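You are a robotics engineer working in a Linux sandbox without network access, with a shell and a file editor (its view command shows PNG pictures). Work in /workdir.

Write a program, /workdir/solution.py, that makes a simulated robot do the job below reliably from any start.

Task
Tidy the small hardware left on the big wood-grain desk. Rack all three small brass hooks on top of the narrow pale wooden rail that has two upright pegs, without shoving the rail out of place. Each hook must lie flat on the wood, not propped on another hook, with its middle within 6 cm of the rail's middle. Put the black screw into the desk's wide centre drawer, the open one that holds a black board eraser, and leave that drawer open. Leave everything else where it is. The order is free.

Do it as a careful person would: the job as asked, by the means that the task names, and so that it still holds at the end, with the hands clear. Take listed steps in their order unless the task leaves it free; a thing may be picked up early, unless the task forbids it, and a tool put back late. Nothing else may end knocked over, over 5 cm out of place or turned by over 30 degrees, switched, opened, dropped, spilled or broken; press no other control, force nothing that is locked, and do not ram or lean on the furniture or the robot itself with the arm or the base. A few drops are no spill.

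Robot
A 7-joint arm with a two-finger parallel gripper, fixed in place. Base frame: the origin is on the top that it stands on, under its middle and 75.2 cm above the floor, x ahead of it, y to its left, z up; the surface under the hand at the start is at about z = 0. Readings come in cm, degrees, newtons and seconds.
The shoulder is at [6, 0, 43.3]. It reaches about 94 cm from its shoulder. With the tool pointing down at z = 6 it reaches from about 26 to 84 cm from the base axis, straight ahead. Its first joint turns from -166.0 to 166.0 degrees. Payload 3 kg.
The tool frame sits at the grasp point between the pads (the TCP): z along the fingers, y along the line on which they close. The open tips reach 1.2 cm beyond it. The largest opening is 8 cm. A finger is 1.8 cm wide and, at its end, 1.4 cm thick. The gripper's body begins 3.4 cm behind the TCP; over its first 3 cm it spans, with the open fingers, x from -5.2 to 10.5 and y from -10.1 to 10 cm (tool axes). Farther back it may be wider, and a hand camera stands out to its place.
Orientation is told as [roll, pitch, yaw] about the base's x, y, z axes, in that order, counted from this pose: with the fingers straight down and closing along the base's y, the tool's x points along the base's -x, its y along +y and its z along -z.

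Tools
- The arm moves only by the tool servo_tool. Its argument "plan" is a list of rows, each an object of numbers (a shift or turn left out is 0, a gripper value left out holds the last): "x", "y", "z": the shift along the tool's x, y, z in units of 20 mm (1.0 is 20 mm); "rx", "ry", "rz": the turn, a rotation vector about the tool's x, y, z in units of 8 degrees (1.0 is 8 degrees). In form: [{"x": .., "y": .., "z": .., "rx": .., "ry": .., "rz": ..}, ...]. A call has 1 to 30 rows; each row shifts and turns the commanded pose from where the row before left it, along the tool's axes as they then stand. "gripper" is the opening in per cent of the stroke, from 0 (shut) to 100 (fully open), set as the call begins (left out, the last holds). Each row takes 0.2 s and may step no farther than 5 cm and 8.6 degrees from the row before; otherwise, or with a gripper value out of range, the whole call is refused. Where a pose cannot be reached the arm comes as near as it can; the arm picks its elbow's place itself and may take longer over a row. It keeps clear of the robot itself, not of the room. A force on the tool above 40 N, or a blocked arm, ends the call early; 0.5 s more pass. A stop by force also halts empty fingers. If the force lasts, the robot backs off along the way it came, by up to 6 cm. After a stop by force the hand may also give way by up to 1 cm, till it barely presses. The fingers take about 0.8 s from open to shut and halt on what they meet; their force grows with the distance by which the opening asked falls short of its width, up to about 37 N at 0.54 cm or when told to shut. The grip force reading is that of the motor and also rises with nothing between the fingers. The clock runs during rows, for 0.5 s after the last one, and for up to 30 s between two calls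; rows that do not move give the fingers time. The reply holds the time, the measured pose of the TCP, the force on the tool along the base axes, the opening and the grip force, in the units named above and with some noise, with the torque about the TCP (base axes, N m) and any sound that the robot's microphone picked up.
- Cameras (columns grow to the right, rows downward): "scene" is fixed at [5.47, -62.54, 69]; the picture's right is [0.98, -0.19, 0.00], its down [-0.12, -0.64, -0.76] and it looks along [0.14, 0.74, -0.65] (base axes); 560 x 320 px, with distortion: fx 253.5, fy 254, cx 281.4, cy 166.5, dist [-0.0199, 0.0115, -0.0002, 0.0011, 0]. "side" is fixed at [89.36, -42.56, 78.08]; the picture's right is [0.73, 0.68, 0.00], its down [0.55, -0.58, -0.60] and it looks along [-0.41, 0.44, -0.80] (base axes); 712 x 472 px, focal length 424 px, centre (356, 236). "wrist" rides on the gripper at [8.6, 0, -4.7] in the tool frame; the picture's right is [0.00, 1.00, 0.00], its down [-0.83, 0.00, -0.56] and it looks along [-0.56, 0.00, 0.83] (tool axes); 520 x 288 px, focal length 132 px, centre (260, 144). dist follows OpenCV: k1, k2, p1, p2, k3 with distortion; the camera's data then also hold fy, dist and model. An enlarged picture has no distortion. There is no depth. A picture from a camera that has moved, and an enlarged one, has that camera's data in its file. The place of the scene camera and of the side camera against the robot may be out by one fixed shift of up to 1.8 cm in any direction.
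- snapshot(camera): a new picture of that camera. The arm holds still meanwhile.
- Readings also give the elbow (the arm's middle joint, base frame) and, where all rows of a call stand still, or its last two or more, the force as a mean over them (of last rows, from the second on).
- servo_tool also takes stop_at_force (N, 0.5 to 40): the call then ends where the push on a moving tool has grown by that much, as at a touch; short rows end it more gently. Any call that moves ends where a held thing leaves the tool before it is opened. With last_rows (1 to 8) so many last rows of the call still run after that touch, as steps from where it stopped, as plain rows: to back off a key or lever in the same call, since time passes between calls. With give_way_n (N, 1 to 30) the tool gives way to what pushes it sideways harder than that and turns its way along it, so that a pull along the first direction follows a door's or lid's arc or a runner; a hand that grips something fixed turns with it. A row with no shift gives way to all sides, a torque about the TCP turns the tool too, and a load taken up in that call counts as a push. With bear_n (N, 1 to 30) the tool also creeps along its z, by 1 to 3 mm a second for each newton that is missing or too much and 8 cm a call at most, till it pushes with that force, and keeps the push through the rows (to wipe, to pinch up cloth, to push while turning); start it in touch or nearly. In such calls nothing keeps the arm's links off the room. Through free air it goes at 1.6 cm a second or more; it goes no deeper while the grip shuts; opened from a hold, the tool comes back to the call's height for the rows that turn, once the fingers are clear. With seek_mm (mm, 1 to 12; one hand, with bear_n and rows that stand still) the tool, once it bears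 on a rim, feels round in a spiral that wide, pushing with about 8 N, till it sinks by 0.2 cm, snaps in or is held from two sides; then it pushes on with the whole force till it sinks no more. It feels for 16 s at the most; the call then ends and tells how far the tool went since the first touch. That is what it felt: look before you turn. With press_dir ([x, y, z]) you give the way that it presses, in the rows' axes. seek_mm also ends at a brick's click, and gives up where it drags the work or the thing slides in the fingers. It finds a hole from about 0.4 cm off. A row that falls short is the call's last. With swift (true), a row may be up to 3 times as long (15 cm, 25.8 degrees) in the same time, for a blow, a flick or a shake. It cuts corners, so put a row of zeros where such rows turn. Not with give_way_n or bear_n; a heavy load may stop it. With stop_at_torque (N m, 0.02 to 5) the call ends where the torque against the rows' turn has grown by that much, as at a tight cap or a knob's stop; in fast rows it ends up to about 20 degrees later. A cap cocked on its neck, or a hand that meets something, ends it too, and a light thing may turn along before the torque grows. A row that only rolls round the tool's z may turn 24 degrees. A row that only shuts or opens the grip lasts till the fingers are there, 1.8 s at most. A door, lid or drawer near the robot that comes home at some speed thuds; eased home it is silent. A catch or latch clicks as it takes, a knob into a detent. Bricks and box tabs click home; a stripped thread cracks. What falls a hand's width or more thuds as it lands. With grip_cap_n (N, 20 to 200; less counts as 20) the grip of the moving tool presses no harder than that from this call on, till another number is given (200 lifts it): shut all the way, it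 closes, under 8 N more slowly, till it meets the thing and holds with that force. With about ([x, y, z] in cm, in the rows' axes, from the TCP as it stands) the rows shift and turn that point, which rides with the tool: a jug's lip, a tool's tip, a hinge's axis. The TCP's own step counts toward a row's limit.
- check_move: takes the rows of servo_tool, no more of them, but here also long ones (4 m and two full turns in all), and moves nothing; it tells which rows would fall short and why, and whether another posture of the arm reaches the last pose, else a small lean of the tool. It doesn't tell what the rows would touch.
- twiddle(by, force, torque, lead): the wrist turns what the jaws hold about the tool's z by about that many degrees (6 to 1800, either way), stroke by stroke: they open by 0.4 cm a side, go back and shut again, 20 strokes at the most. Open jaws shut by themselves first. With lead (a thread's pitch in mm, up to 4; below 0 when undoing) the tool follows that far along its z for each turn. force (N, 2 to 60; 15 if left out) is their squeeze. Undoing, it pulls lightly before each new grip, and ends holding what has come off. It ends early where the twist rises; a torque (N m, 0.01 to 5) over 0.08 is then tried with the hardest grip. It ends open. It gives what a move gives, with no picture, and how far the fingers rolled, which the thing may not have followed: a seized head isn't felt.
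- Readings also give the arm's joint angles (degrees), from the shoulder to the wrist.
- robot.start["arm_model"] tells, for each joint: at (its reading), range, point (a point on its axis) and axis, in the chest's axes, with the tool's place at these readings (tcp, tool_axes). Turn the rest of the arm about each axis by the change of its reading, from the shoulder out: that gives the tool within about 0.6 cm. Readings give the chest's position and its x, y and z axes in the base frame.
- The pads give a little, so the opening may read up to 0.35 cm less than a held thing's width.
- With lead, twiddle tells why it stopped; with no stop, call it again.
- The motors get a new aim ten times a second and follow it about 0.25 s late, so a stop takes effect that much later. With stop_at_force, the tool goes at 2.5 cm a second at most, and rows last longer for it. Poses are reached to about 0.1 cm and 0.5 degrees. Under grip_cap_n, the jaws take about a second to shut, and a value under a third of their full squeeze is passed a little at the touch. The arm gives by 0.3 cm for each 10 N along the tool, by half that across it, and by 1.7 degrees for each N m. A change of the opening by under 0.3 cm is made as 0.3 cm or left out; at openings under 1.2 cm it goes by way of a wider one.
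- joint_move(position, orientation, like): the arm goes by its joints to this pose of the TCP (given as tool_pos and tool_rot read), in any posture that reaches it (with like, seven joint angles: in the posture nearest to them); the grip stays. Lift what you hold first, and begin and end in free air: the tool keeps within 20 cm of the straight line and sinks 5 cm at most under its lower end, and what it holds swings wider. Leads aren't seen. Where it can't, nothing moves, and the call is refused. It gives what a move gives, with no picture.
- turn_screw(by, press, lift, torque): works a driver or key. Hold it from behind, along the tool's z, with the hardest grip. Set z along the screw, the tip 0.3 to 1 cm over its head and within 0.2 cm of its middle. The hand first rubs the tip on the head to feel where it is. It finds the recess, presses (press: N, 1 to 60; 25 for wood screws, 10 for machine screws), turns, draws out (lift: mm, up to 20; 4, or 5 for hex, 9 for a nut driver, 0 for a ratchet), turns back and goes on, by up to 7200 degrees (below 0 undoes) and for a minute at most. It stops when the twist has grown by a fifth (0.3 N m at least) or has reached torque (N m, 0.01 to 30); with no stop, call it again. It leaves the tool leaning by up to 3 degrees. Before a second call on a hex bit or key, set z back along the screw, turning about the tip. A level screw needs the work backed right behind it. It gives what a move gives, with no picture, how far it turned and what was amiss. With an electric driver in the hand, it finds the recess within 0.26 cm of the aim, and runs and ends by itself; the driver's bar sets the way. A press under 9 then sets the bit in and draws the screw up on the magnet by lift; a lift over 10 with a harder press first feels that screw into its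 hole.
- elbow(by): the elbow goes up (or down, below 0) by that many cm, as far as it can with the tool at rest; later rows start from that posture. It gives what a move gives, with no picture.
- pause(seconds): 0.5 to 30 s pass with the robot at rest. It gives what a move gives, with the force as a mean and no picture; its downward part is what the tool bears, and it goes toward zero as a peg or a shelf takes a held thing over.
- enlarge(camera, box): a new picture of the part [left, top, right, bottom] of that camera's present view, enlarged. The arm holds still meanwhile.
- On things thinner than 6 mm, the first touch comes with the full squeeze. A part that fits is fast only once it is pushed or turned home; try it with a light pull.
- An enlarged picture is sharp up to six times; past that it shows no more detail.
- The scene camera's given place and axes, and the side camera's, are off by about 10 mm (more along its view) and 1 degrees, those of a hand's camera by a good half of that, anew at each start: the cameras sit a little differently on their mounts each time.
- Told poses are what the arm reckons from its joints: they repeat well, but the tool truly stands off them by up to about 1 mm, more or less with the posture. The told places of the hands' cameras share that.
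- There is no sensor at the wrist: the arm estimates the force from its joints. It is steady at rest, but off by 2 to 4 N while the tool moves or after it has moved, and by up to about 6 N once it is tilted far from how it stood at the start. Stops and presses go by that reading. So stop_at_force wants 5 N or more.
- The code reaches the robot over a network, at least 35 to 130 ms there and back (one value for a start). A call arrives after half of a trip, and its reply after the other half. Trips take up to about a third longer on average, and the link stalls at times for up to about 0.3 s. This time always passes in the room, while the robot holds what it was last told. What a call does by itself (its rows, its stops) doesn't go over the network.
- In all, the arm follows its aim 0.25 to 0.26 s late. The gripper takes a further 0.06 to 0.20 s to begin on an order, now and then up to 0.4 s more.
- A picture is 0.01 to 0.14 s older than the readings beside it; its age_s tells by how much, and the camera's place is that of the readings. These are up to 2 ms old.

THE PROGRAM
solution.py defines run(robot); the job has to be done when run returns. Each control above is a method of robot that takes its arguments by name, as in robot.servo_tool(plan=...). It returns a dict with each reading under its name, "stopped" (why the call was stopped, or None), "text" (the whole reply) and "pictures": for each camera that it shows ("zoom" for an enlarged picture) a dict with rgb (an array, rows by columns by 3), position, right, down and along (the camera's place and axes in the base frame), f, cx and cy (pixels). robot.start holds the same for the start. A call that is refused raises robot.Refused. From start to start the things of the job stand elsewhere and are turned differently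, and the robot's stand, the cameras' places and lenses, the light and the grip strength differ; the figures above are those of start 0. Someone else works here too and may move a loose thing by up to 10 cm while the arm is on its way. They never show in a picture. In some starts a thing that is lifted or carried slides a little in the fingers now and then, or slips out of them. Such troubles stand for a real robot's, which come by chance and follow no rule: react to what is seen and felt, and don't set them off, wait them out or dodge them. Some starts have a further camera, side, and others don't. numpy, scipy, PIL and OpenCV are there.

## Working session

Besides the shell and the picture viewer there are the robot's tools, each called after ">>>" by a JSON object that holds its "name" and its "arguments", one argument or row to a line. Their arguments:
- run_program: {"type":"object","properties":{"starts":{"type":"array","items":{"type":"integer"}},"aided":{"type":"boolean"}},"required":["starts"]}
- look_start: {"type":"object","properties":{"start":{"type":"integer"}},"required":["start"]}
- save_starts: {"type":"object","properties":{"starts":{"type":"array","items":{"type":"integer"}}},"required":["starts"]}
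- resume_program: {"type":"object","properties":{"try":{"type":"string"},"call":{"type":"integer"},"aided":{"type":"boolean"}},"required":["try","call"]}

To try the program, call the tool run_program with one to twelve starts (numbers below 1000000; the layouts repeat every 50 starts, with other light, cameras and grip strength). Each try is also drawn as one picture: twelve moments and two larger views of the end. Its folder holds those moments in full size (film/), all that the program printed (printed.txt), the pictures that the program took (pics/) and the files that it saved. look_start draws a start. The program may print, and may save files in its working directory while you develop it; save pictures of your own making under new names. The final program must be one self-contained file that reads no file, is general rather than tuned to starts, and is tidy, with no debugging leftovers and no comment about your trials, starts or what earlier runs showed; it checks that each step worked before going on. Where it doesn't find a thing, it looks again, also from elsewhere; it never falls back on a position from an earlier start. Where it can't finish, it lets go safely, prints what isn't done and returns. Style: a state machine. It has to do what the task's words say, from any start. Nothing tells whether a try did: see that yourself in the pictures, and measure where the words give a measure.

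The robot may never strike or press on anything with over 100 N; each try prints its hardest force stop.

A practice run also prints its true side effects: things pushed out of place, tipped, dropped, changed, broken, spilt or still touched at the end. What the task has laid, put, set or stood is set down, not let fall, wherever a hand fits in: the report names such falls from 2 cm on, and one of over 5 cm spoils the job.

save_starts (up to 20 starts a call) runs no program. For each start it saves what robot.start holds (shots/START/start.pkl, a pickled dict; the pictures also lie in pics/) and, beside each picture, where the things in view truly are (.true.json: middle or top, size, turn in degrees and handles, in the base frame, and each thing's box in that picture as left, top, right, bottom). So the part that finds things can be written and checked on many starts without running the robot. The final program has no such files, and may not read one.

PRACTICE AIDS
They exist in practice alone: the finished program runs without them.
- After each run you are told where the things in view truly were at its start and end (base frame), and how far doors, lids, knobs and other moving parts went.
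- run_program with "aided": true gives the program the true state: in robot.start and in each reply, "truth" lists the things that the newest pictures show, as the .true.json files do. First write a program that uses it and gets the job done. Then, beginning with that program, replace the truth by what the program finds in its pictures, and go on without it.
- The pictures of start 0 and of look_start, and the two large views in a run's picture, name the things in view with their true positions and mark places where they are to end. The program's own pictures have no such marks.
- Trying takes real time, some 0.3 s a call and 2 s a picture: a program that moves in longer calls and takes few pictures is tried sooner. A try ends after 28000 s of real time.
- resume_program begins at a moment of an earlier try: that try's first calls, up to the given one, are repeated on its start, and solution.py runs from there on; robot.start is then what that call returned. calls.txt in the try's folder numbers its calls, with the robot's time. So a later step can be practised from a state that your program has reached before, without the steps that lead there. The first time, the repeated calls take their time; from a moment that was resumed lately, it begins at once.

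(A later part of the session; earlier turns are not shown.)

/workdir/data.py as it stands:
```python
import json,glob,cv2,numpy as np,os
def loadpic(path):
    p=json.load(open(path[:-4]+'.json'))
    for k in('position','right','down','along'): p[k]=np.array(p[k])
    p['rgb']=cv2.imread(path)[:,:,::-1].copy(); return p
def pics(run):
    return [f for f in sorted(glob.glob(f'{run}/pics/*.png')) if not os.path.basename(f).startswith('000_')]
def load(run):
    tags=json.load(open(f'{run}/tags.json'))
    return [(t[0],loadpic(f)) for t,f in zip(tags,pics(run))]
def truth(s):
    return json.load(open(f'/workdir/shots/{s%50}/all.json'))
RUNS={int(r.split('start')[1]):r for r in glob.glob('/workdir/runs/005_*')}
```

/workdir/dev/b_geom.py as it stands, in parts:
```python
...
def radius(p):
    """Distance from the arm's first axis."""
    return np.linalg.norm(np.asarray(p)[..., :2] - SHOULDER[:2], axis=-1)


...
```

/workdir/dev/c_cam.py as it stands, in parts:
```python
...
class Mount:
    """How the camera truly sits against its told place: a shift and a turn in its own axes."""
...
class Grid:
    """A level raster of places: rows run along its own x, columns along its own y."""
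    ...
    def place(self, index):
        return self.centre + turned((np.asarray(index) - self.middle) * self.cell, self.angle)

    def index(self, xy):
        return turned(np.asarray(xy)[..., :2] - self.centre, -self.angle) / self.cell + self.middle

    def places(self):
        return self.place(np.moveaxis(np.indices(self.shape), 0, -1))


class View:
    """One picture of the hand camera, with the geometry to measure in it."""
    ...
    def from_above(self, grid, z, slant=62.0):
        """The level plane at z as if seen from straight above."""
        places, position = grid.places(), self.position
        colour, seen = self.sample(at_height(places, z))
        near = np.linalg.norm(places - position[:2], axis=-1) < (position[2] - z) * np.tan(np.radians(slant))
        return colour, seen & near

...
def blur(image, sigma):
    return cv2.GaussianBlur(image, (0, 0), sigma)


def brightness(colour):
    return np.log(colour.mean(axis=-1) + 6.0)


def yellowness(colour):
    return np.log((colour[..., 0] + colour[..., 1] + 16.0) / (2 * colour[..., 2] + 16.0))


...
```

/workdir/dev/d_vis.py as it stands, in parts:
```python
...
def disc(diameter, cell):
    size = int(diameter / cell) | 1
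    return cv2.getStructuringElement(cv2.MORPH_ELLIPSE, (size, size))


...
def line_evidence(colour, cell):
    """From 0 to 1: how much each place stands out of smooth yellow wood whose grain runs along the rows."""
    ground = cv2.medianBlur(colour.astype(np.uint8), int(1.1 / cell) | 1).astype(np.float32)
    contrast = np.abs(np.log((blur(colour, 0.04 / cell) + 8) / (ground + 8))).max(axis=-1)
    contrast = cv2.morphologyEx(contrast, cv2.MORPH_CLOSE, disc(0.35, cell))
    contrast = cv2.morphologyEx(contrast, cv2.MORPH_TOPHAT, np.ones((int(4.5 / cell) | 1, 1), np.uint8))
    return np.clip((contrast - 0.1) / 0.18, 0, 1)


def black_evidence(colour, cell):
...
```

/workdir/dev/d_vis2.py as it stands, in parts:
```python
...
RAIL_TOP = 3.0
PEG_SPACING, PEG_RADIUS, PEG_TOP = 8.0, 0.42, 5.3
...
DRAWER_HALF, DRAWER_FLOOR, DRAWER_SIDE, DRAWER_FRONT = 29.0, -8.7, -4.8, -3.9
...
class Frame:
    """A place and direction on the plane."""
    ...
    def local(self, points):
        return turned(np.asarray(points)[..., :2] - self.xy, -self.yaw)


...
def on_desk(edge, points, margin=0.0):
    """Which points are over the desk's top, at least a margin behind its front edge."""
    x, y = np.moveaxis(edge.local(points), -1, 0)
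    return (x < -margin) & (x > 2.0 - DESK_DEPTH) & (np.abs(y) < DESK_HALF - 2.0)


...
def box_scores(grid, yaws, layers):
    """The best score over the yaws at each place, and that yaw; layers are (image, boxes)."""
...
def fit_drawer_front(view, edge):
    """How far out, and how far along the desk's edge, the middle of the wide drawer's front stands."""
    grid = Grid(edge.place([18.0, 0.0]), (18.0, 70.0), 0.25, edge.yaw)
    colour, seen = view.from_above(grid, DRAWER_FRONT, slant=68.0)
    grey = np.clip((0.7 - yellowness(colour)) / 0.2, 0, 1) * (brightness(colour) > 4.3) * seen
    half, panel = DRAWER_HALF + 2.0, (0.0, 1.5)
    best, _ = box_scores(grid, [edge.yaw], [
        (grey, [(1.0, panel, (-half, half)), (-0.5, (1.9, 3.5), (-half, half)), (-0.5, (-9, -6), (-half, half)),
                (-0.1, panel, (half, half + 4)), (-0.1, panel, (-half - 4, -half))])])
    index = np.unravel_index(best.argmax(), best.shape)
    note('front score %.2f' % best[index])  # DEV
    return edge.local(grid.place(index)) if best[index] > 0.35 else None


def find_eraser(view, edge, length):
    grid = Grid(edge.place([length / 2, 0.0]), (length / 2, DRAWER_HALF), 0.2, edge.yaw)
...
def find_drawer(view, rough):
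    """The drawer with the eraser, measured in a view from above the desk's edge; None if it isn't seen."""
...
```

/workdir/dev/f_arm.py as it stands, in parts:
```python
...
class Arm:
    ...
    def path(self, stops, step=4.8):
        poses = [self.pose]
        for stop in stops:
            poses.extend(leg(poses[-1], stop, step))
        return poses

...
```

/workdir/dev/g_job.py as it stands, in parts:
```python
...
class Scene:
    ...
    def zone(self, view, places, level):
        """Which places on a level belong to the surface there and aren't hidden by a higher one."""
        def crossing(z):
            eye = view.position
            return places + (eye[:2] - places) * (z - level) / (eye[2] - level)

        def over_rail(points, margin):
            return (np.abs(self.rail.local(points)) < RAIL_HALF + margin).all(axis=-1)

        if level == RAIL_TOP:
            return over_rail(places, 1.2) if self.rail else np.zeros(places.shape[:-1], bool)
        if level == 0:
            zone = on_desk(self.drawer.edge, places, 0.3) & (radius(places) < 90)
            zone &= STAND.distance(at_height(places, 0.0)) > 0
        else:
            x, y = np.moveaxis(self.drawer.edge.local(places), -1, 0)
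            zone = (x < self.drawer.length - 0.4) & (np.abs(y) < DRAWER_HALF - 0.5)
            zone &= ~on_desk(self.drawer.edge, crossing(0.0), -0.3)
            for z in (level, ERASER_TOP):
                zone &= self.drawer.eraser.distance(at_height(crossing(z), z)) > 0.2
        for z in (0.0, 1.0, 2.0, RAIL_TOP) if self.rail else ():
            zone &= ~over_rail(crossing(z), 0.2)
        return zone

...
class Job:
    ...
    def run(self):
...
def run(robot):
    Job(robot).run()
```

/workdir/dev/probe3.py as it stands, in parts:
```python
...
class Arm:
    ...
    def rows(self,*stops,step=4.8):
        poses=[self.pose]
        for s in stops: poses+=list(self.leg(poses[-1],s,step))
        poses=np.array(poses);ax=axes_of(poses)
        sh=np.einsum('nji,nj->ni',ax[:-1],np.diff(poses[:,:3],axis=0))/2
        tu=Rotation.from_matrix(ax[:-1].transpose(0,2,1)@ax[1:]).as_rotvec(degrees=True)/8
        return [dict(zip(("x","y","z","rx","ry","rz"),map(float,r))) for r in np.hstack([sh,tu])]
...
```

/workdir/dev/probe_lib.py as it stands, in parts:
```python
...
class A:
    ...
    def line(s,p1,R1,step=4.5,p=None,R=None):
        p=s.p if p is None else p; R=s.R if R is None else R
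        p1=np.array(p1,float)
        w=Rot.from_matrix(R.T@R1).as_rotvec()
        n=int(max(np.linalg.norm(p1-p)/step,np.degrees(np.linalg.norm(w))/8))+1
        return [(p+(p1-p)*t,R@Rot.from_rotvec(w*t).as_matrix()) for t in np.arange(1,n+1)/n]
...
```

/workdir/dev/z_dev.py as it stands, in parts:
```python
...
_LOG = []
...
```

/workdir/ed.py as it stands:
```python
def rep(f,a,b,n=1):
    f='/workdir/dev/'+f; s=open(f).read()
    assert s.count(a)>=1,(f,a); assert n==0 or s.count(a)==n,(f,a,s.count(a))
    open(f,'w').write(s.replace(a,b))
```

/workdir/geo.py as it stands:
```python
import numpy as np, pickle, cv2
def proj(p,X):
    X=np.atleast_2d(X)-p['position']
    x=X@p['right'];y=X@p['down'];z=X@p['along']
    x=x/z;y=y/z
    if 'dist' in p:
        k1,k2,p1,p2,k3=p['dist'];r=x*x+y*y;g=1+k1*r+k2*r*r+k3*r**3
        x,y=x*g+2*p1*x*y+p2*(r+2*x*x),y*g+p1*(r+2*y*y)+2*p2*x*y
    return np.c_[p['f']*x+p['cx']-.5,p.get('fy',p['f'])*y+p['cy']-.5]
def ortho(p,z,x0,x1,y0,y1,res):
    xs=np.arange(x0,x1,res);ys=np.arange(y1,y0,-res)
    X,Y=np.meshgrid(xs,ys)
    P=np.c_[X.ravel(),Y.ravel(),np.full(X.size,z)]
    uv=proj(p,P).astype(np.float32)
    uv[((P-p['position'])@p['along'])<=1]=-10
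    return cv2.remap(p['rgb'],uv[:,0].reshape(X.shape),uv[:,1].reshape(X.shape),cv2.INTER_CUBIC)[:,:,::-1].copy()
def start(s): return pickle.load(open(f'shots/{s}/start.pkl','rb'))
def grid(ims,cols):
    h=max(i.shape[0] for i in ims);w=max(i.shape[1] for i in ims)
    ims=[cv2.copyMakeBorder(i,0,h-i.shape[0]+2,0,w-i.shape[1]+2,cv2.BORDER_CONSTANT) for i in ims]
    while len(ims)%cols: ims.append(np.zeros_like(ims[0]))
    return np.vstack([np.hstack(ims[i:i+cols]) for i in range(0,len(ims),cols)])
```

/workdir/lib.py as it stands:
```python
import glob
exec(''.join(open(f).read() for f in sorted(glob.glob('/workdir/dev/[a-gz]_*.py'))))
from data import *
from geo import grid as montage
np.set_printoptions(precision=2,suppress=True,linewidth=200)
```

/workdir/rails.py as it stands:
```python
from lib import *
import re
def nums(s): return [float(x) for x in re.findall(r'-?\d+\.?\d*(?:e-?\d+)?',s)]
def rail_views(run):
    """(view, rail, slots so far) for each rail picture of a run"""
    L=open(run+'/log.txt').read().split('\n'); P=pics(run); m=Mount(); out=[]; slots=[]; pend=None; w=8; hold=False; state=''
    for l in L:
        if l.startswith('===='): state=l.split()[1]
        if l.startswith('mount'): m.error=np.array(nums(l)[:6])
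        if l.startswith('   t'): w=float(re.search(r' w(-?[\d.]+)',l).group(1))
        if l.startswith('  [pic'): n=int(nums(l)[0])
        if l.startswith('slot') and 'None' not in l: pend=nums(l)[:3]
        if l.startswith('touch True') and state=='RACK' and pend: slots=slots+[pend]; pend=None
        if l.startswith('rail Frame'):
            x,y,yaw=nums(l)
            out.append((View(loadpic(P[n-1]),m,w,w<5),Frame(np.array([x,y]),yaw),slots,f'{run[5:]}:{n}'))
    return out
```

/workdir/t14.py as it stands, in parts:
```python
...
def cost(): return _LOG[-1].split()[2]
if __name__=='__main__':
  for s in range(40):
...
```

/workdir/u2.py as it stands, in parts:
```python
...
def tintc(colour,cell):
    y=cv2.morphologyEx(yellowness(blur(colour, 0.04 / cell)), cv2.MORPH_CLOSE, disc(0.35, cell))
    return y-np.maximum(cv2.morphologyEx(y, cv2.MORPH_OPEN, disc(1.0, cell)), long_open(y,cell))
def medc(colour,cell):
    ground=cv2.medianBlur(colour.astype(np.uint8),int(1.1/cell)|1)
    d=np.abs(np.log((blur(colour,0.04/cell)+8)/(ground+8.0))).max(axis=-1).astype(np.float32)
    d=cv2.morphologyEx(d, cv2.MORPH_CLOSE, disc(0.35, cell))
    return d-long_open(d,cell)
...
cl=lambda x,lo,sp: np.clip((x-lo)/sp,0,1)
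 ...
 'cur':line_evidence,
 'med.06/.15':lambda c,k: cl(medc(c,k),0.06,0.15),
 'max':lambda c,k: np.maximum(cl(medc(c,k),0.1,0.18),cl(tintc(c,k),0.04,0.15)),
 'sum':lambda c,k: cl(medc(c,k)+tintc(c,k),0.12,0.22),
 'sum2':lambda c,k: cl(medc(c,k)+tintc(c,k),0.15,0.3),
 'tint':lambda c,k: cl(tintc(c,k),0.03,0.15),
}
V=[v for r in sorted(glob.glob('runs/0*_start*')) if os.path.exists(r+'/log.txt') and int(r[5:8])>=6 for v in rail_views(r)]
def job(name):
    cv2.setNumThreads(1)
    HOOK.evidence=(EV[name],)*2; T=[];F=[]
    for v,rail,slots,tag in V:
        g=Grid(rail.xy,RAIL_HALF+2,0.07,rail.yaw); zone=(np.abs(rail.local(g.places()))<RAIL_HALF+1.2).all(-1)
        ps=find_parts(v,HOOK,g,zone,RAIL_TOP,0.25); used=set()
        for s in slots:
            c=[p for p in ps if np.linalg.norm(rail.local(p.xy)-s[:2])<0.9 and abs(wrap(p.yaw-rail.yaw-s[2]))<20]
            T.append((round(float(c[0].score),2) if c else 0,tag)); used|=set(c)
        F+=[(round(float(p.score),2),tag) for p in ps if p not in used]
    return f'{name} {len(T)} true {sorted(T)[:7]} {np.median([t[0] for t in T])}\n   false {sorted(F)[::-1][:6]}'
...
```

View /workdir/view/a.png

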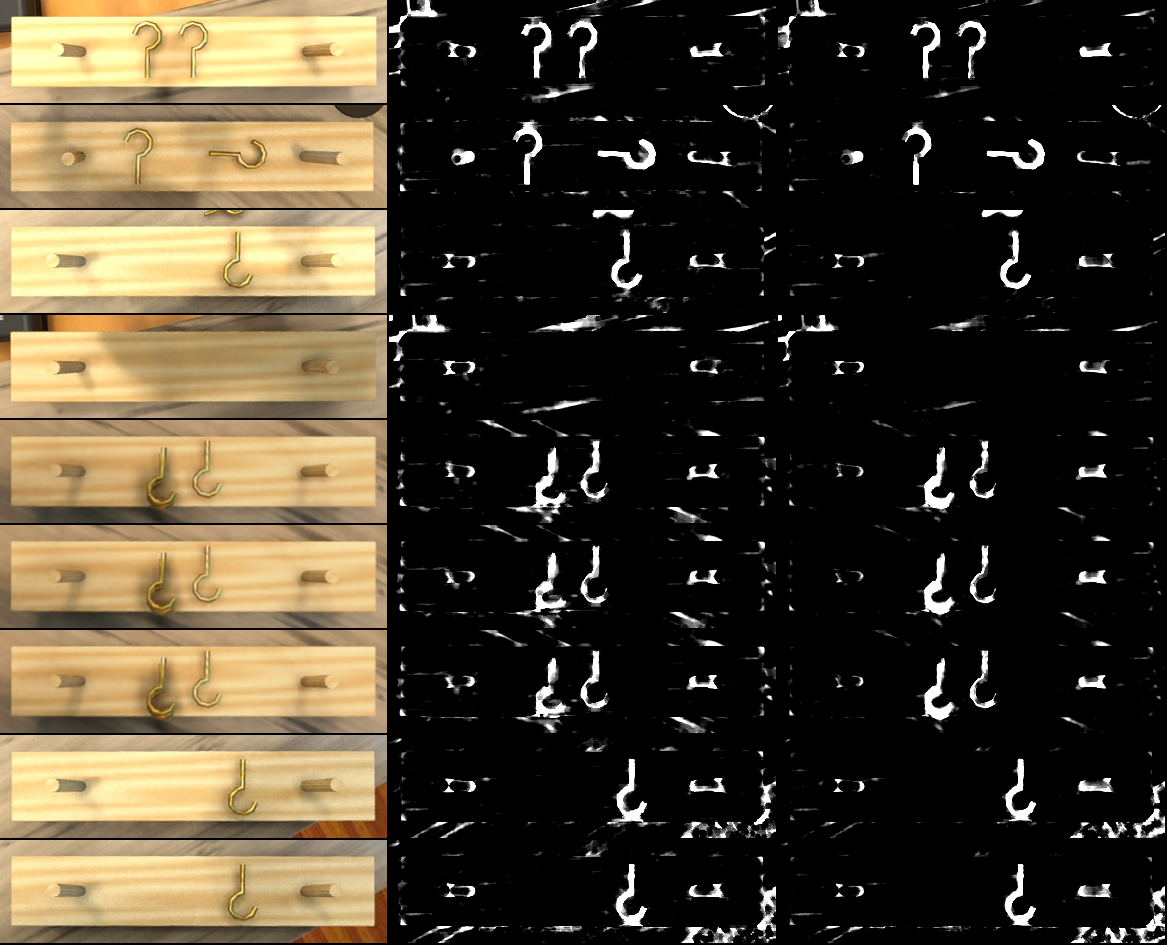

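```bash
cd /workdir && python - <<'EOF'
s=open('u2.py').read()
a=s.index('EV={'); b=s.index('V=[v for')
s=s[:a]+"""EV={
 'med.06/.15':lambda c,k: cl(medc(c,k),0.06,0.15),
 'mix':lambda c,k: cl(medc(c,k)+0.5*tintc(c,k),0.08,0.17),
}
"""+s[b:]
s=s.replace("RAIL_HALF+1.2","RAIL_HALF+0.1").replace("0.25); used","0.2); used")
open('u2.py','w').write(s)
EOF
time python u2.py
```

```text
med.06/.15 203 true [(0.78, '009_start10:59'), (0.79, '009_start10:75'), (0.79, '009_start10:75'), (0.81, '009_start10:33'), (0.81, '009_start10:33'), (0.81, '009_start10:59'), (0.81, '009_start10:59')] 0.97
   false [(0.49, '006_start0:21'), (0.47, '007_start22:25'), (0.47, '007_start22:23'), (0.46, '006_start17:36'), (0.46, '006_start0:25'), (0.45, '006_start17:14')]
mix 203 true [(0.77, '009_start10:59'), (0.8, '009_start10:44'), (0.81, '009_start10:75'), (0.83, '009_start10:94'), (0.86, '009_start10:30'), (0.86, '009_start10:30'), (0.86, '009_start10:33')] 0.98
   false [(0.49, '006_start0:21'), (0.44, '009_start33:22'), (0.43, '006_start0:16'), (0.42, '009_start33:25'), (0.42, '006_start30:26'), (0.42, '006_start17:14')]
real	1m20.729s
user	2m37.010s
sys	0m0.666s
```

```bash
cd /workdir && sed -n 14,22p runs/009_start10/log.txt | cut -c1-200; sed -n 35,42p runs/009_start10/log.txt | cut -c1-200; python - <<'EOF'
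from lib import *
P=pics('runs/009_start10')
ims=[loadpic(P[k-1])['rgb'] for k in (5,10,21,28)]
ims=[cv2.resize(i,(600,int(600*i.shape[0]/i.shape[1]))) for i in ims]
cv2.imwrite('view/a.png',montage(ims,2)[:,:,::-1])
EOF
```

```text
edge score 1.64
ranked cost 2.1 = 2.1 + 0.0
   t14.6 [ 57.88  40.65  32.97 174.    14.92  -1.57] w8.01 F [-2.6 -0.4 -1.9] q [  46   21   -7  109  -13   40 -125] {'joint_move': ([  38.,   21.,    0.,  110.,    0.,   39., -136.])}  
go [ 57.89  40.68  33.   174.13  14.92  -1.53]
   t15.6 [ 57.94  40.72  33.06 174.1   14.92  -1.54] w8.01 F [-2.2 -1.4 -2.5] q [  46   21   -7  109  -13   40 -125]   
  [pic 5]
front score 0.77
drawer None
==== FIND_DRAWER clock 16
edge score 1.64
ranked cost 2.0 = 2.0 + 0.0
   t30.8 [ 72.07  13.85  37.     2.79 -15.09  -0.64] w8.01 F [-1.4 -0.8 -0.5] q [10 36  2 73  1 86  8] {'joint_move': ([12., 36.,  0., 73.,  0., 86.,  9.])}  
go [ 72.07  13.88  37.     2.91 -14.98  -0.76]
   t31.8 [ 72.05  13.86  36.98   3.2  -15.08  -0.84] w8.01 F [-0.9 -1.  -0.9] q [10 36  2 73  1 86  8]   
  [pic 10]
front score 0.72
drawer Drawer(edge=Frame(xy=([55.12, 15.26]), yaw=(0.37869015219298974)), length=(19.499999999999996), eraser=Block(frame=Frame(xy=([61.82,  1.78]), yaw=8.508747100830078), half=([2.51, 5.87]), top=-5
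```

View /workdir/view/a.png

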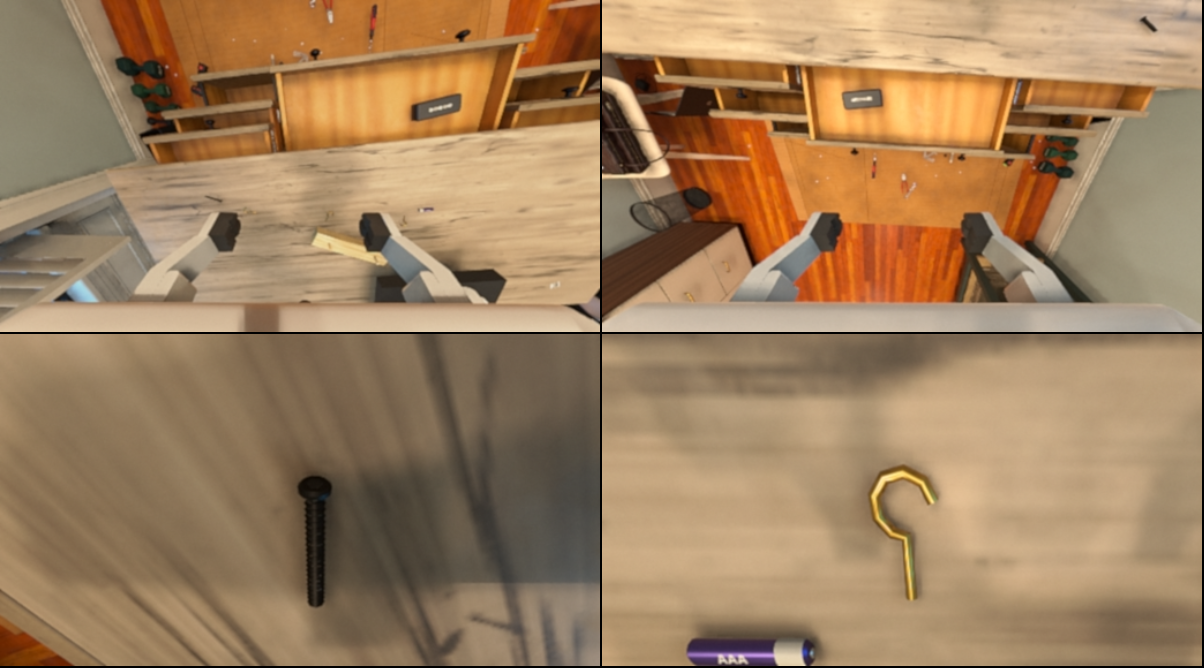

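```bash
cd /workdir && cat data.py | head -60; cat > drawers.py <<'EOF'
from rails import *
def drawer_views(run):
    """(view, calibrated drawer edge, length, tag) for each FIND_DRAWER close view"""
    L=open(run+'/log.txt').read().split('\n'); P=pics(run); m=Mount(); ns=[]; state=''; edge=None
    for l in L:
        if l.startswith('===='): state=l.split()[1]
        if l.startswith('mount'): m.error=np.array(nums(l)[:6])
        if l.startswith('  [pic'): n=int(nums(l)[0])
        if l.startswith('drawer'):
            if state=='FIND_DRAWER': ns.append(n)
            else:
                x,y,yaw,length=nums(l)[:4]; edge=Frame(np.array([x,y]),yaw); break
    return [(View(loadpic(P[n-1]),m),edge,length,f'{run[5:]}:{n}') for n in ns] if edge else []
RUNS=[r for r in sorted(glob.glob('runs/0*_start*')) if os.path.exists(r+'/log.txt') and int(r[5:8])>=6]
if __name__=='__main__':
    ims=[]
    for r in RUNS:
        for v,edge,length,tag in drawer_views(r):
            g=Grid(edge.place([11,0]),(15,60),0.3,edge.yaw)
            c,seen=v.from_above(g,DRAWER_SIDE,68); c=(c*seen[...,None]).astype(np.uint8).copy()
            for s in (-29,29): cv2.line(c,(int(200+s/0.3),0),(int(200+s/0.3),8),(0,255,0))
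            cv2.putText(c,tag,(2,98),0,0.35,(255,255,255)); ims.append(c)
    cv2.imwrite('view/a.png',montage(ims,3)[:,:,::-1])
EOF
python drawers.py
```

```text
import json,glob,cv2,numpy as np,os
def loadpic(path):
    p=json.load(open(path[:-4]+'.json'))
    for k in('position','right','down','along'): p[k]=np.array(p[k])
    p['rgb']=cv2.imread(path)[:,:,::-1].copy(); return p
def pics(run):
    return [f for f in sorted(glob.glob(f'{run}/pics/*.png')) if not os.path.basename(f).startswith('000_')]
def load(run):
    tags=json.load(open(f'{run}/tags.json'))
    return [(t[0],loadpic(f)) for t,f in zip(tags,pics(run))]
def truth(s):
    return json.load(open(f'/workdir/shots/{s%50}/all.json'))
RUNS={int(r.split('start')[1]):r for r in glob.glob('/workdir/runs/005_*')}
```

View /workdir/view/a.png

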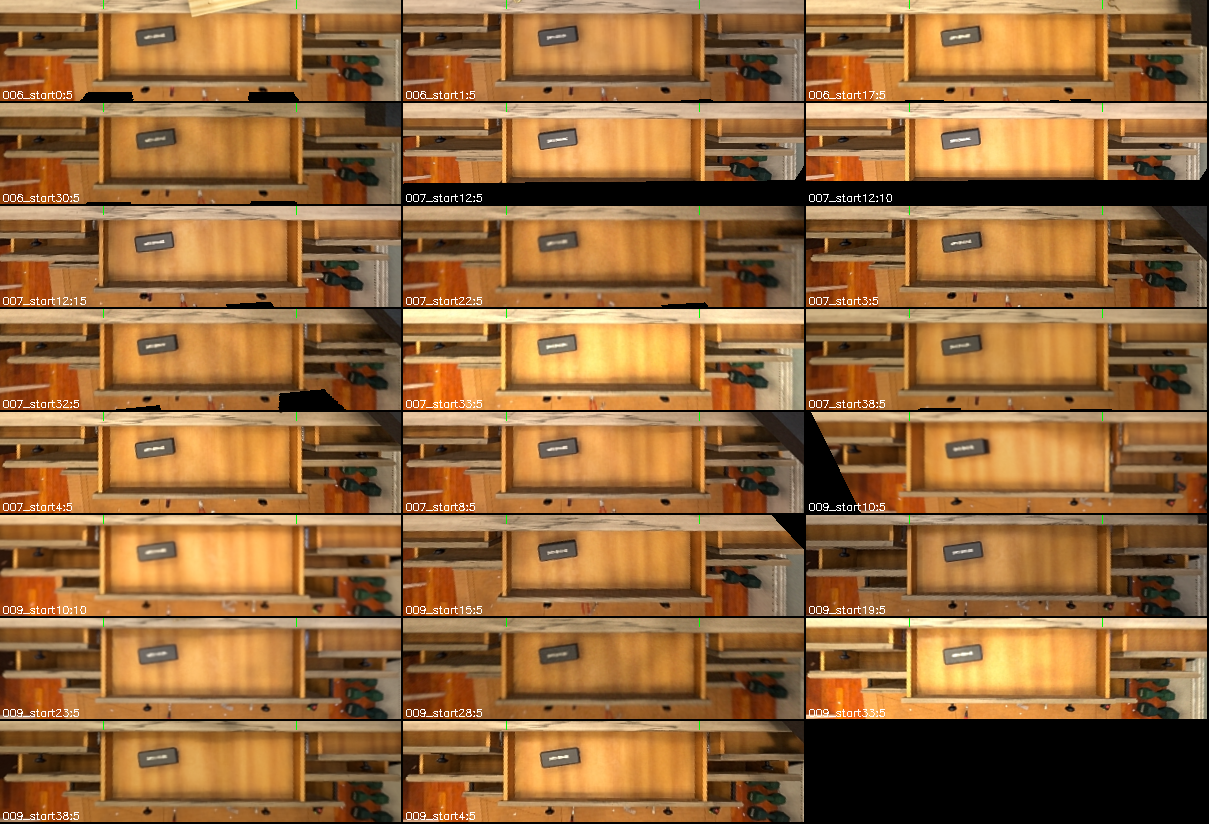

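```bash
cd /workdir && cat ed.py && python - <<'EOF'
from ed import rep
rep('d_vis2.py','''    half, panel = DRAWER_HALF + 2.0, (0.0, 1.5)
    best, _ = box_scores(grid, [edge.yaw], [
        (grey, [(1.0, panel, (-half, half)), (-0.5, (1.9, 3.5), (-half, half)), (-0.5, (-9, -6), (-half, half)),
                (-0.1, panel, (half, half + 4)), (-0.1, panel, (-half - 4, -half))])])
''','''    light = brightness(colour) * seen * (yellowness(colour) > 0.6)
    lit_wood = np.clip((light - np.percentile(light, 90) + 0.6) / 0.4, 0, 1)
    half, panel, inside = DRAWER_HALF + 2.0, (0.0, 1.5), (-16.0, -3.0)
    best, _ = box_scores(grid, [edge.yaw], [
        (grey, [(1.0, panel, (-half, half)), (-0.5, (1.9, 3.5), (-half, half)), (-0.5, (-9, -6), (-half, half)),
                (-0.05, panel, (half, half + 4)), (-0.05, panel, (-half - 4, -half))]),
        (lit_wood, [(1.0, inside, (-half, half)), (-0.15, inside, (half, half + 3)),
                    (-0.15, inside, (-half - 3, -half))])])
''')
rep('d_vis2.py',"if best[index] > 0.35 else None\n\n\ndef find_eraser","if best[index] > 0.8 else None\n\n\ndef find_eraser")
EOF
cat > u7.py <<'EOF'
from drawers import *
import lib
for r in RUNS:
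    for v,edge,length,tag in drawer_views(r):
        out=[]
        for mount,off in ((v.mount,0),(Mount(),6),(Mount(),-9)):
            v.mount=mount; lib._LOG.clear()
            d=find_drawer(v,Frame(edge.place([off/4,off]),edge.yaw+off/3))
            out.append((d and (edge.local(d.edge.xy).round(1).tolist(),round(float(d.length),1)), lib._LOG[-1][12:]))
        print(tag,out)
EOF
python u7.py
```

```text
def rep(f,a,b,n=1):
    f='/workdir/dev/'+f; s=open(f).read()
    assert s.count(a)>=1,(f,a); assert n==0 or s.count(a)==n,(f,a,s.count(a))
    open(f,'w').write(s.replace(a,b))
006_start0:5 [(([0.0, -0.5], 19.7), '1.65'), (([-0.8, -0.8], 19.8), '1.65'), (([-0.8, -0.8], 19.7), '1.63')]
006_start1:5 [(([0.0, -0.5], 20.0), '1.67'), (([0.3, -0.0], 20.3), '1.68'), (([0.3, -0.1], 20.2), '1.65')]
006_start17:5 [(([-0.0, -0.5], 20.0), '1.56'), (([0.4, 0.2], 19.2), '1.50'), (([0.4, 0.1], 19.2), '1.49')]
006_start30:5 [(([-0.0, -0.3], 20.0), '1.55'), (([-0.0, -0.6], 20.0), '1.54'), (([-0.0, -0.9], 20.0), '1.55')]
007_start12:5 [(None, '0.73'), (None, '0.72'), (None, '0.71')]
007_start12:10 [(None, '0.62'), (None, '0.61'), (None, '0.66')]
007_start12:15 [(([-0.0, -0.2], 20.0), '1.64'), (([-0.0, -0.1], 19.7), '1.64'), (([0.0, -0.4], 19.8), '1.62')]
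007_start22:5 [(([0.0, -0.2], 19.8), '1.64'), (([-0.1, -0.3], 19.5), '1.61'), (([-0.1, -0.6], 19.5), '1.62')]
007_start3:5 [(([-0.0, -0.3], 19.8), '1.57'), (([0.3, -0.3], 19.8), '1.58'), (([0.3, -0.4], 19.7), '1.57')]
007_start32:5 [(([0.0, -0.2], 20.0), '1.55'), (([-0.5, -0.1], 19.8), '1.62'), (([-0.5, -0.3], 19.8), '1.61')]
007_start33:5 [(([-0.0, -0.5], 19.8), '1.61'), (([-0.5, -0.6], 20.2), '1.64'), (([-0.5, -0.8], 20.2), '1.64')]
007_start38:5 [(([-0.0, -0.5], 20.0), '1.59'), (([0.3, 1.0], 19.5), '1.56'), (([0.3, 0.9], 19.5), '1.54')]
007_start4:5 [(([0.0, -0.5], 20.0), '1.58'), (([0.5, -0.5], 19.5), '1.57'), (([0.6, -0.6], 19.5), '1.56')]
007_start8:5 [(([-0.0, -0.5], 19.8), '1.66'), (([0.8, -0.0], 20.3), '1.69'), (([0.8, -0.2], 20.3), '1.67')]
009_start10:5 [(([0.1, 0.3], 19.5), '1.56'), (([0.4, 0.5], 19.5), '1.58'), (([0.4, 0.4], 19.5), '1.57')]
009_start10:10 [(([0.0, 0.0], 19.8), '1.63'), (([-0.1, 0.4], 19.5), '1.61'), (([-0.1, 0.4], 19.5), '1.58')]
009_start15:5 [(([-0.0, -0.2], 20.0), '1.62'), (([-0.6, 0.7], 20.2), '1.63'), (([-0.6, 0.7], 20.3), '1.61')]
009_start19:5 [(([-0.0, 0.0], 19.8), '1.66'), (([0.3, 0.7], 19.5), '1.64'), (([0.3, 0.6], 19.5), '1.64')]
009_start23:5 [(([-0.0, 0.2], 19.8), '1.67'), (([0.2, 1.0], 19.2), '1.63'), (([0.2, 0.9], 19.3), '1.63')]
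009_start28:5 [(([0.0, -0.2], 20.0), '1.62'), (([0.1, 0.2], 19.5), '1.58'), (([0.1, -0.1], 19.5), '1.56')]
009_start33:5 [(([-0.0, 0.0], 19.8), '1.57'), (([0.2, 1.0], 20.2), '1.62'), (([0.2, 0.9], 20.3), '1.58')]
009_start38:5 [(([0.0, 0.3], 19.7), '1.60'), (([0.4, 1.7], 19.2), '1.55'), (([0.4, 1.6], 19.2), '1.54')]
009_start4:5 [(([-0.0, -0.0], 19.8), '1.58'), (([0.6, 0.2], 19.5), '1.56'), (([0.6, -0.2], 19.5), '1.54')]
```

```bash
cd /workdir && cat u4.py; python - <<'EOF'
from ed import rep
rep('d_vis2.py',"if best[index] > 0.8 else None\n\n\ndef find_eraser","if best[index] > 1.1 else None\n\n\ndef find_eraser")
rep('d_vis.py','''    """From 0 to 1: how much each place stands out of smooth yellow wood whose grain runs along the rows."""
    ground = cv2.medianBlur(colour.astype(np.uint8), int(1.1 / cell) | 1).astype(np.float32)
    contrast = np.abs(np.log((blur(colour, 0.04 / cell) + 8) / (ground + 8))).max(axis=-1)
    contrast = cv2.morphologyEx(contrast, cv2.MORPH_CLOSE, disc(0.35, cell))
    contrast = cv2.morphologyEx(contrast, cv2.MORPH_TOPHAT, np.ones((int(4.5 / cell) | 1, 1), np.uint8))
    return np.clip((contrast - 0.1) / 0.18, 0, 1)
''','''    """From 0 to 1: how much each place stands out of smooth yellow wood whose grain runs along the rows."""
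    ground = cv2.medianBlur(colour.astype(np.uint8), int(1.1 / cell) | 1).astype(np.float32)
    colour, grain = blur(colour, 0.04 / cell), np.ones((int(4.5 / cell) | 1, 1), np.uint8)
    contrast, tint = (cv2.morphologyEx(image, cv2.MORPH_CLOSE, disc(0.35, cell))
                      for image in (np.abs(np.log((colour + 8) / (ground + 8))).max(axis=-1), yellowness(colour)))
    tint = np.minimum(*(cv2.morphologyEx(tint, cv2.MORPH_TOPHAT, kernel) for kernel in (grain, disc(1.0, cell))))
    return np.clip((cv2.morphologyEx(contrast, cv2.MORPH_TOPHAT, grain) + 0.5 * tint - 0.08) / 0.17, 0, 1)
''')
# rail zone: top only, pegs masked
rep('g_job.py','''        if level == RAIL_TOP:
            return over_rail(places, 1.2) if self.rail else np.zeros(places.shape[:-1], bool)
        if level == 0:
            zone = on_desk(self.drawer.edge, places, 0.3) & (radius(places) < 90)
''','''        if level == RAIL_TOP:
            zone = over_rail(places, 0.1)
            for z in np.linspace(RAIL_TOP, PEG_TOP, 8):
                zone &= np.linalg.norm(np.abs(self.rail.local(crossing(z))) - (PEG_SPACING, 0), axis=-1) > 0.6
            return zone
        if level == 0:
            zone = on_desk(self.drawer.edge, places, 0.8) & (radius(places) < 90)
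''')
rep('g_job.py','''        for z in (0.0, 1.0, 2.0, RAIL_TOP) if self.rail else ():''','''        for z in (0.0, 1.0, 2.0, RAIL_TOP):''')
EOF
grep -n "zone(" dev/g_job.py
```

```text
from lib import *
import pickle
M=pickle.load(open('mounts.pkl','rb'))
ED={}
def ev0(colour,cell):
    ridge = cv2.morphologyEx(yellowness(blur(colour, 0.06 / cell)), cv2.MORPH_TOPHAT, disc(1.0, cell))
    return np.clip((ridge - 0.03) / 0.17, 0, 1)
def ev1(colour,cell):
    y=cv2.morphologyEx(yellowness(blur(colour, 0.04 / cell)), cv2.MORPH_CLOSE, disc(0.35, cell))
    return np.clip((cv2.morphologyEx(y, cv2.MORPH_TOPHAT, disc(1.0, cell)) - 0.03) / 0.17, 0, 1)
for ev in (ev0,ev1):
  HOOK.evidence=ev
  for kind in ('close','tile'):
    T=[];F=[];E=[]
    for s,run in sorted(RUNS.items()):
        m=Mount(); m.error=M[s]; tr=truth(s)
        hooks=[t for t in tr if t['name']=='cup hook']; rail=[t for t in tr if t['name']=='dowel rail'][0]
        RF=Frame(np.array(rail['centre'][:2]),rail['yaw'])
        best={}
        if s not in ED:
            vs=[(t,View(p,m)) for t,p in load(run)]; e=rough_edge([v for t,v in vs if t=='over']); d=find_drawer([v for t,v in vs if t=='drawer'][0],e); ED[s]=d.edge if d else e
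        edge=ED[s]
        for tag,p in load(run):
            if (tag=='tile')!=(kind=='tile') or tag not in('tile','cup hook','cabinet screw'): continue
            v=View(p,m)
            c,h=v.footprint(0.0); g=Grid(c,h,0.14) if kind=='tile' else Grid(c,np.minimum(h,9),0.07)
            pl=g.places()
            zone=on_desk(edge,pl,0.5)&(radius(pl)<90)&~(np.abs(RF.local(pl))<RAIL_HALF+2).all(-1)&(STAND.distance(at_height(pl,0.))>0)
            for q in find_parts(v,HOOK,g,zone,0.0,0.3):
                d=[np.linalg.norm(q.xy-t['centre'][:2]) for t in hooks]; k=int(np.argmin(d))
                if d[k]<1.5:
                    if q.score>best.get(k,(0,))[0]: best[k]=(round(float(q.score),2),s,round(d[k],2),round(wrap(q.yaw-hooks[k]['yaw'],-90,180)))
                else: F.append((round(float(q.score),2),s))
        T+=list(best.values())
    print(ev.__name__,kind,len(T),'true',[t[:2] for t in sorted(T)[:6]],'med',np.median([t[0] for t in T]),'err',np.median([t[2] for t in T]),np.percentile([abs(t[3]) for t in T],[50,90]),'\n   false',sorted(F)[::-1][:6])
35:    def zone(self, view, places, level):
66:            zone = self.zone(view, grid.places(), level) & view.from_above(grid, level)[1]
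208:                scene.parts += find_parts(tile, shape, grid, scene.zone(tile, grid.places(), 0.0), 0.0, 0.7 * shape.sure)
270:            clutter = find_clutter(view, part, lambda places: scene.zone(view, places, part.level))
```

```bash
cd /workdir && for r in 009_start19 009_start38 009_start23; do echo $r; grep -A4 "^touch" runs/$r/log.txt | grep -B1 -A2 "'gripper': 0}" | grep -v "^go\|^--" | sed 's/ q \[[^]]*\]//; s/  */ /g' | cut -c1-170; done; grep -h "force" runs/009_*/log.txt | grep -v stop_at_force | sed 's/ q \[[^]]*\]//; s/  */ /g' | cut -c1-200 | head -20
```

```text
009_start19
touch True [0.08 0. 0.03] early 0.00
 t72.4 [48.88 -9.11 1.28 83.1 -0.51 -0.04] w0.80 F [1.7 0.8 0.3] {'gripper': 0} 
 t73.6 [48.89 -9.11 1.28 83.1 -0.51 -0.04] w0.80 F [1.8 0.8 0.3] 
touch True [-0. -0.03 0.02] early 0.00
 t118.5 [ 58.93 2.13 1.27 -64.8 0.04 -0.09] w0.23 F [1.8 1.2 0.6] {'gripper': 0} 
 t119.7 [ 58.93 2.13 1.27 -64.8 0.04 -0.09] w0.23 F [1.7 1.1 0.5] 
touch True [0.02 0.03 0. ] early 0.00
 t154.9 [ 39.83 -6. 1.26 117.6 0.22 0.23] w1.82 F [0.3 0.1 0.9] {'gripper': 0} stopped in row 1: the force on the tool passed its limit at 40 N (the readings are from aft
 t156.1 [ 39.83 -6. 1.25 117.6 0.22 0.23] w0.23 F [0.2 0.1 0.9] {'gripper': 0} 
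 t157.2 [ 39.83 -6. 1.25 117.6 0.22 0.23] w0.23 F [0.2 0.1 0.9] 
touch True [-0. 0.05 0.05] early 0.00
 t193.9 [ 87.33 11.57 1.59 -159.81 28.38 10.05] w0.23 F [ 0.5 -0.5 1.1] {'gripper': 0} 
 t195.1 [ 87.33 11.57 1.59 -159.81 28.38 10.05] w0.23 F [ 0.5 -0.5 1.1] 
009_start38
touch True [0.02 0.04 0.07] early 0.00
 t91.4 [ 44.04 36.57 1.31 161.3 -0.09 0.03] w0.78 F [ 0.1 -0.8 1.7] {'gripper': 0} 
 t92.6 [ 44.04 36.57 1.31 161.3 -0.09 0.03] w0.78 F [ 0.1 -0.8 1.7] 
touch True [0.06 0.02 0.03] early 0.00
 t140.4 [45.32 1.97 1.47 65.3 0.17 0.36] w1.47 F [ 1.5 -0.6 0.6] {'gripper': 0} stopped in row 1: the force on the tool passed its limit at 40 N (the readings are from af
 t141.8 [45.35 1.99 1.3 65.3 0.08 0.41] w0.25 F [ 0.8 -0.8 0.6] {'gripper': 0} 
 t142.9 [45.35 1.99 1.3 65.3 0.08 0.41] w0.25 F [ 0.7 -0.7 0.6] 
touch True [0.03 0.04 0.03] early 0.00
 t176.7 [ 33.47 -20.48 1.28 -16.6 0.25 0.13] w0.25 F [-0.3 0.9 -0.2] {'gripper': 0} 
 t178.0 [ 33.47 -20.48 1.28 -16.6 0.25 0.13] w0.25 F [-0.3 0.9 -0.2] 
touch True [-0.04 0.02 0.04] early 0.00
 t211.9 [47.79 29.12 1.29 69.7 0.09 -0.03] w0.25 F [-0.1 -0.3 0.1] {'gripper': 0} 
 t213.1 [47.8 29.12 1.29 69.7 0.09 -0.03] w0.25 F [-0.2 -0.3 0.1] 
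009_start23
touch True [ 0.02 -0.04 -0.02] early 0.00
 t72.6 [ 21.35 81.14 1.53 -104.22 7.15 29.34] w4.91 F [ 0.5 1.3 -0.1] {'gripper': 0} 
 t73.8 [ 21.35 81.14 1.53 -104.19 7.05 29.37] w4.91 F [ 0.4 1.3 -0.2] 
touch True [ 0.03 -0.11 -0.02] early 0.00
 t119.9 [32.74 61.99 1.23 97.1 0. 0. ] w0.27 F [0.4 0.1 0.1] {'gripper': 0} 
 t121.1 [32.73 61.99 1.23 97.1 0. 0. ] w0.27 F [0.4 0.2 0.1] 
touch True [0.01 0.02 0.01] early 0.00
 t154.0 [ 37.33 34.32 1.26 114.8 0.1 0.49] w1.93 F [ 0.3 0.7 -0.2] {'gripper': 0} 
 t155.2 [ 37.33 34.32 1.26 114.8 0.1 0.49] w1.93 F [ 0.4 0.8 -0.2] 
touch True [-0.02 0. -0.02] early 0.00
 t200.7 [32.96 44.98 1.23 88.7 0. 0.1 ] w0.27 F [0.6 0.3 0.3] {'gripper': 0} 
 t201.8 [32.96 44.98 1.23 88.7 0. 0.1 ] w0.27 F [0.6 0.3 0.2] 
 t154.9 [ 39.83 -6. 1.26 117.6 0.22 0.23] w1.82 F [0.3 0.1 0.9] {'gripper': 0} stopped in row 1: the force on the tool passed its limit at 40 N (the readings are from after the stop); the commanded po
 t140.4 [45.32 1.97 1.47 65.3 0.17 0.36] w1.47 F [ 1.5 -0.6 0.6] {'gripper': 0} stopped in row 1: the force on the tool passed its limit at 40 N (the readings are from after the stop); the commanded p
```

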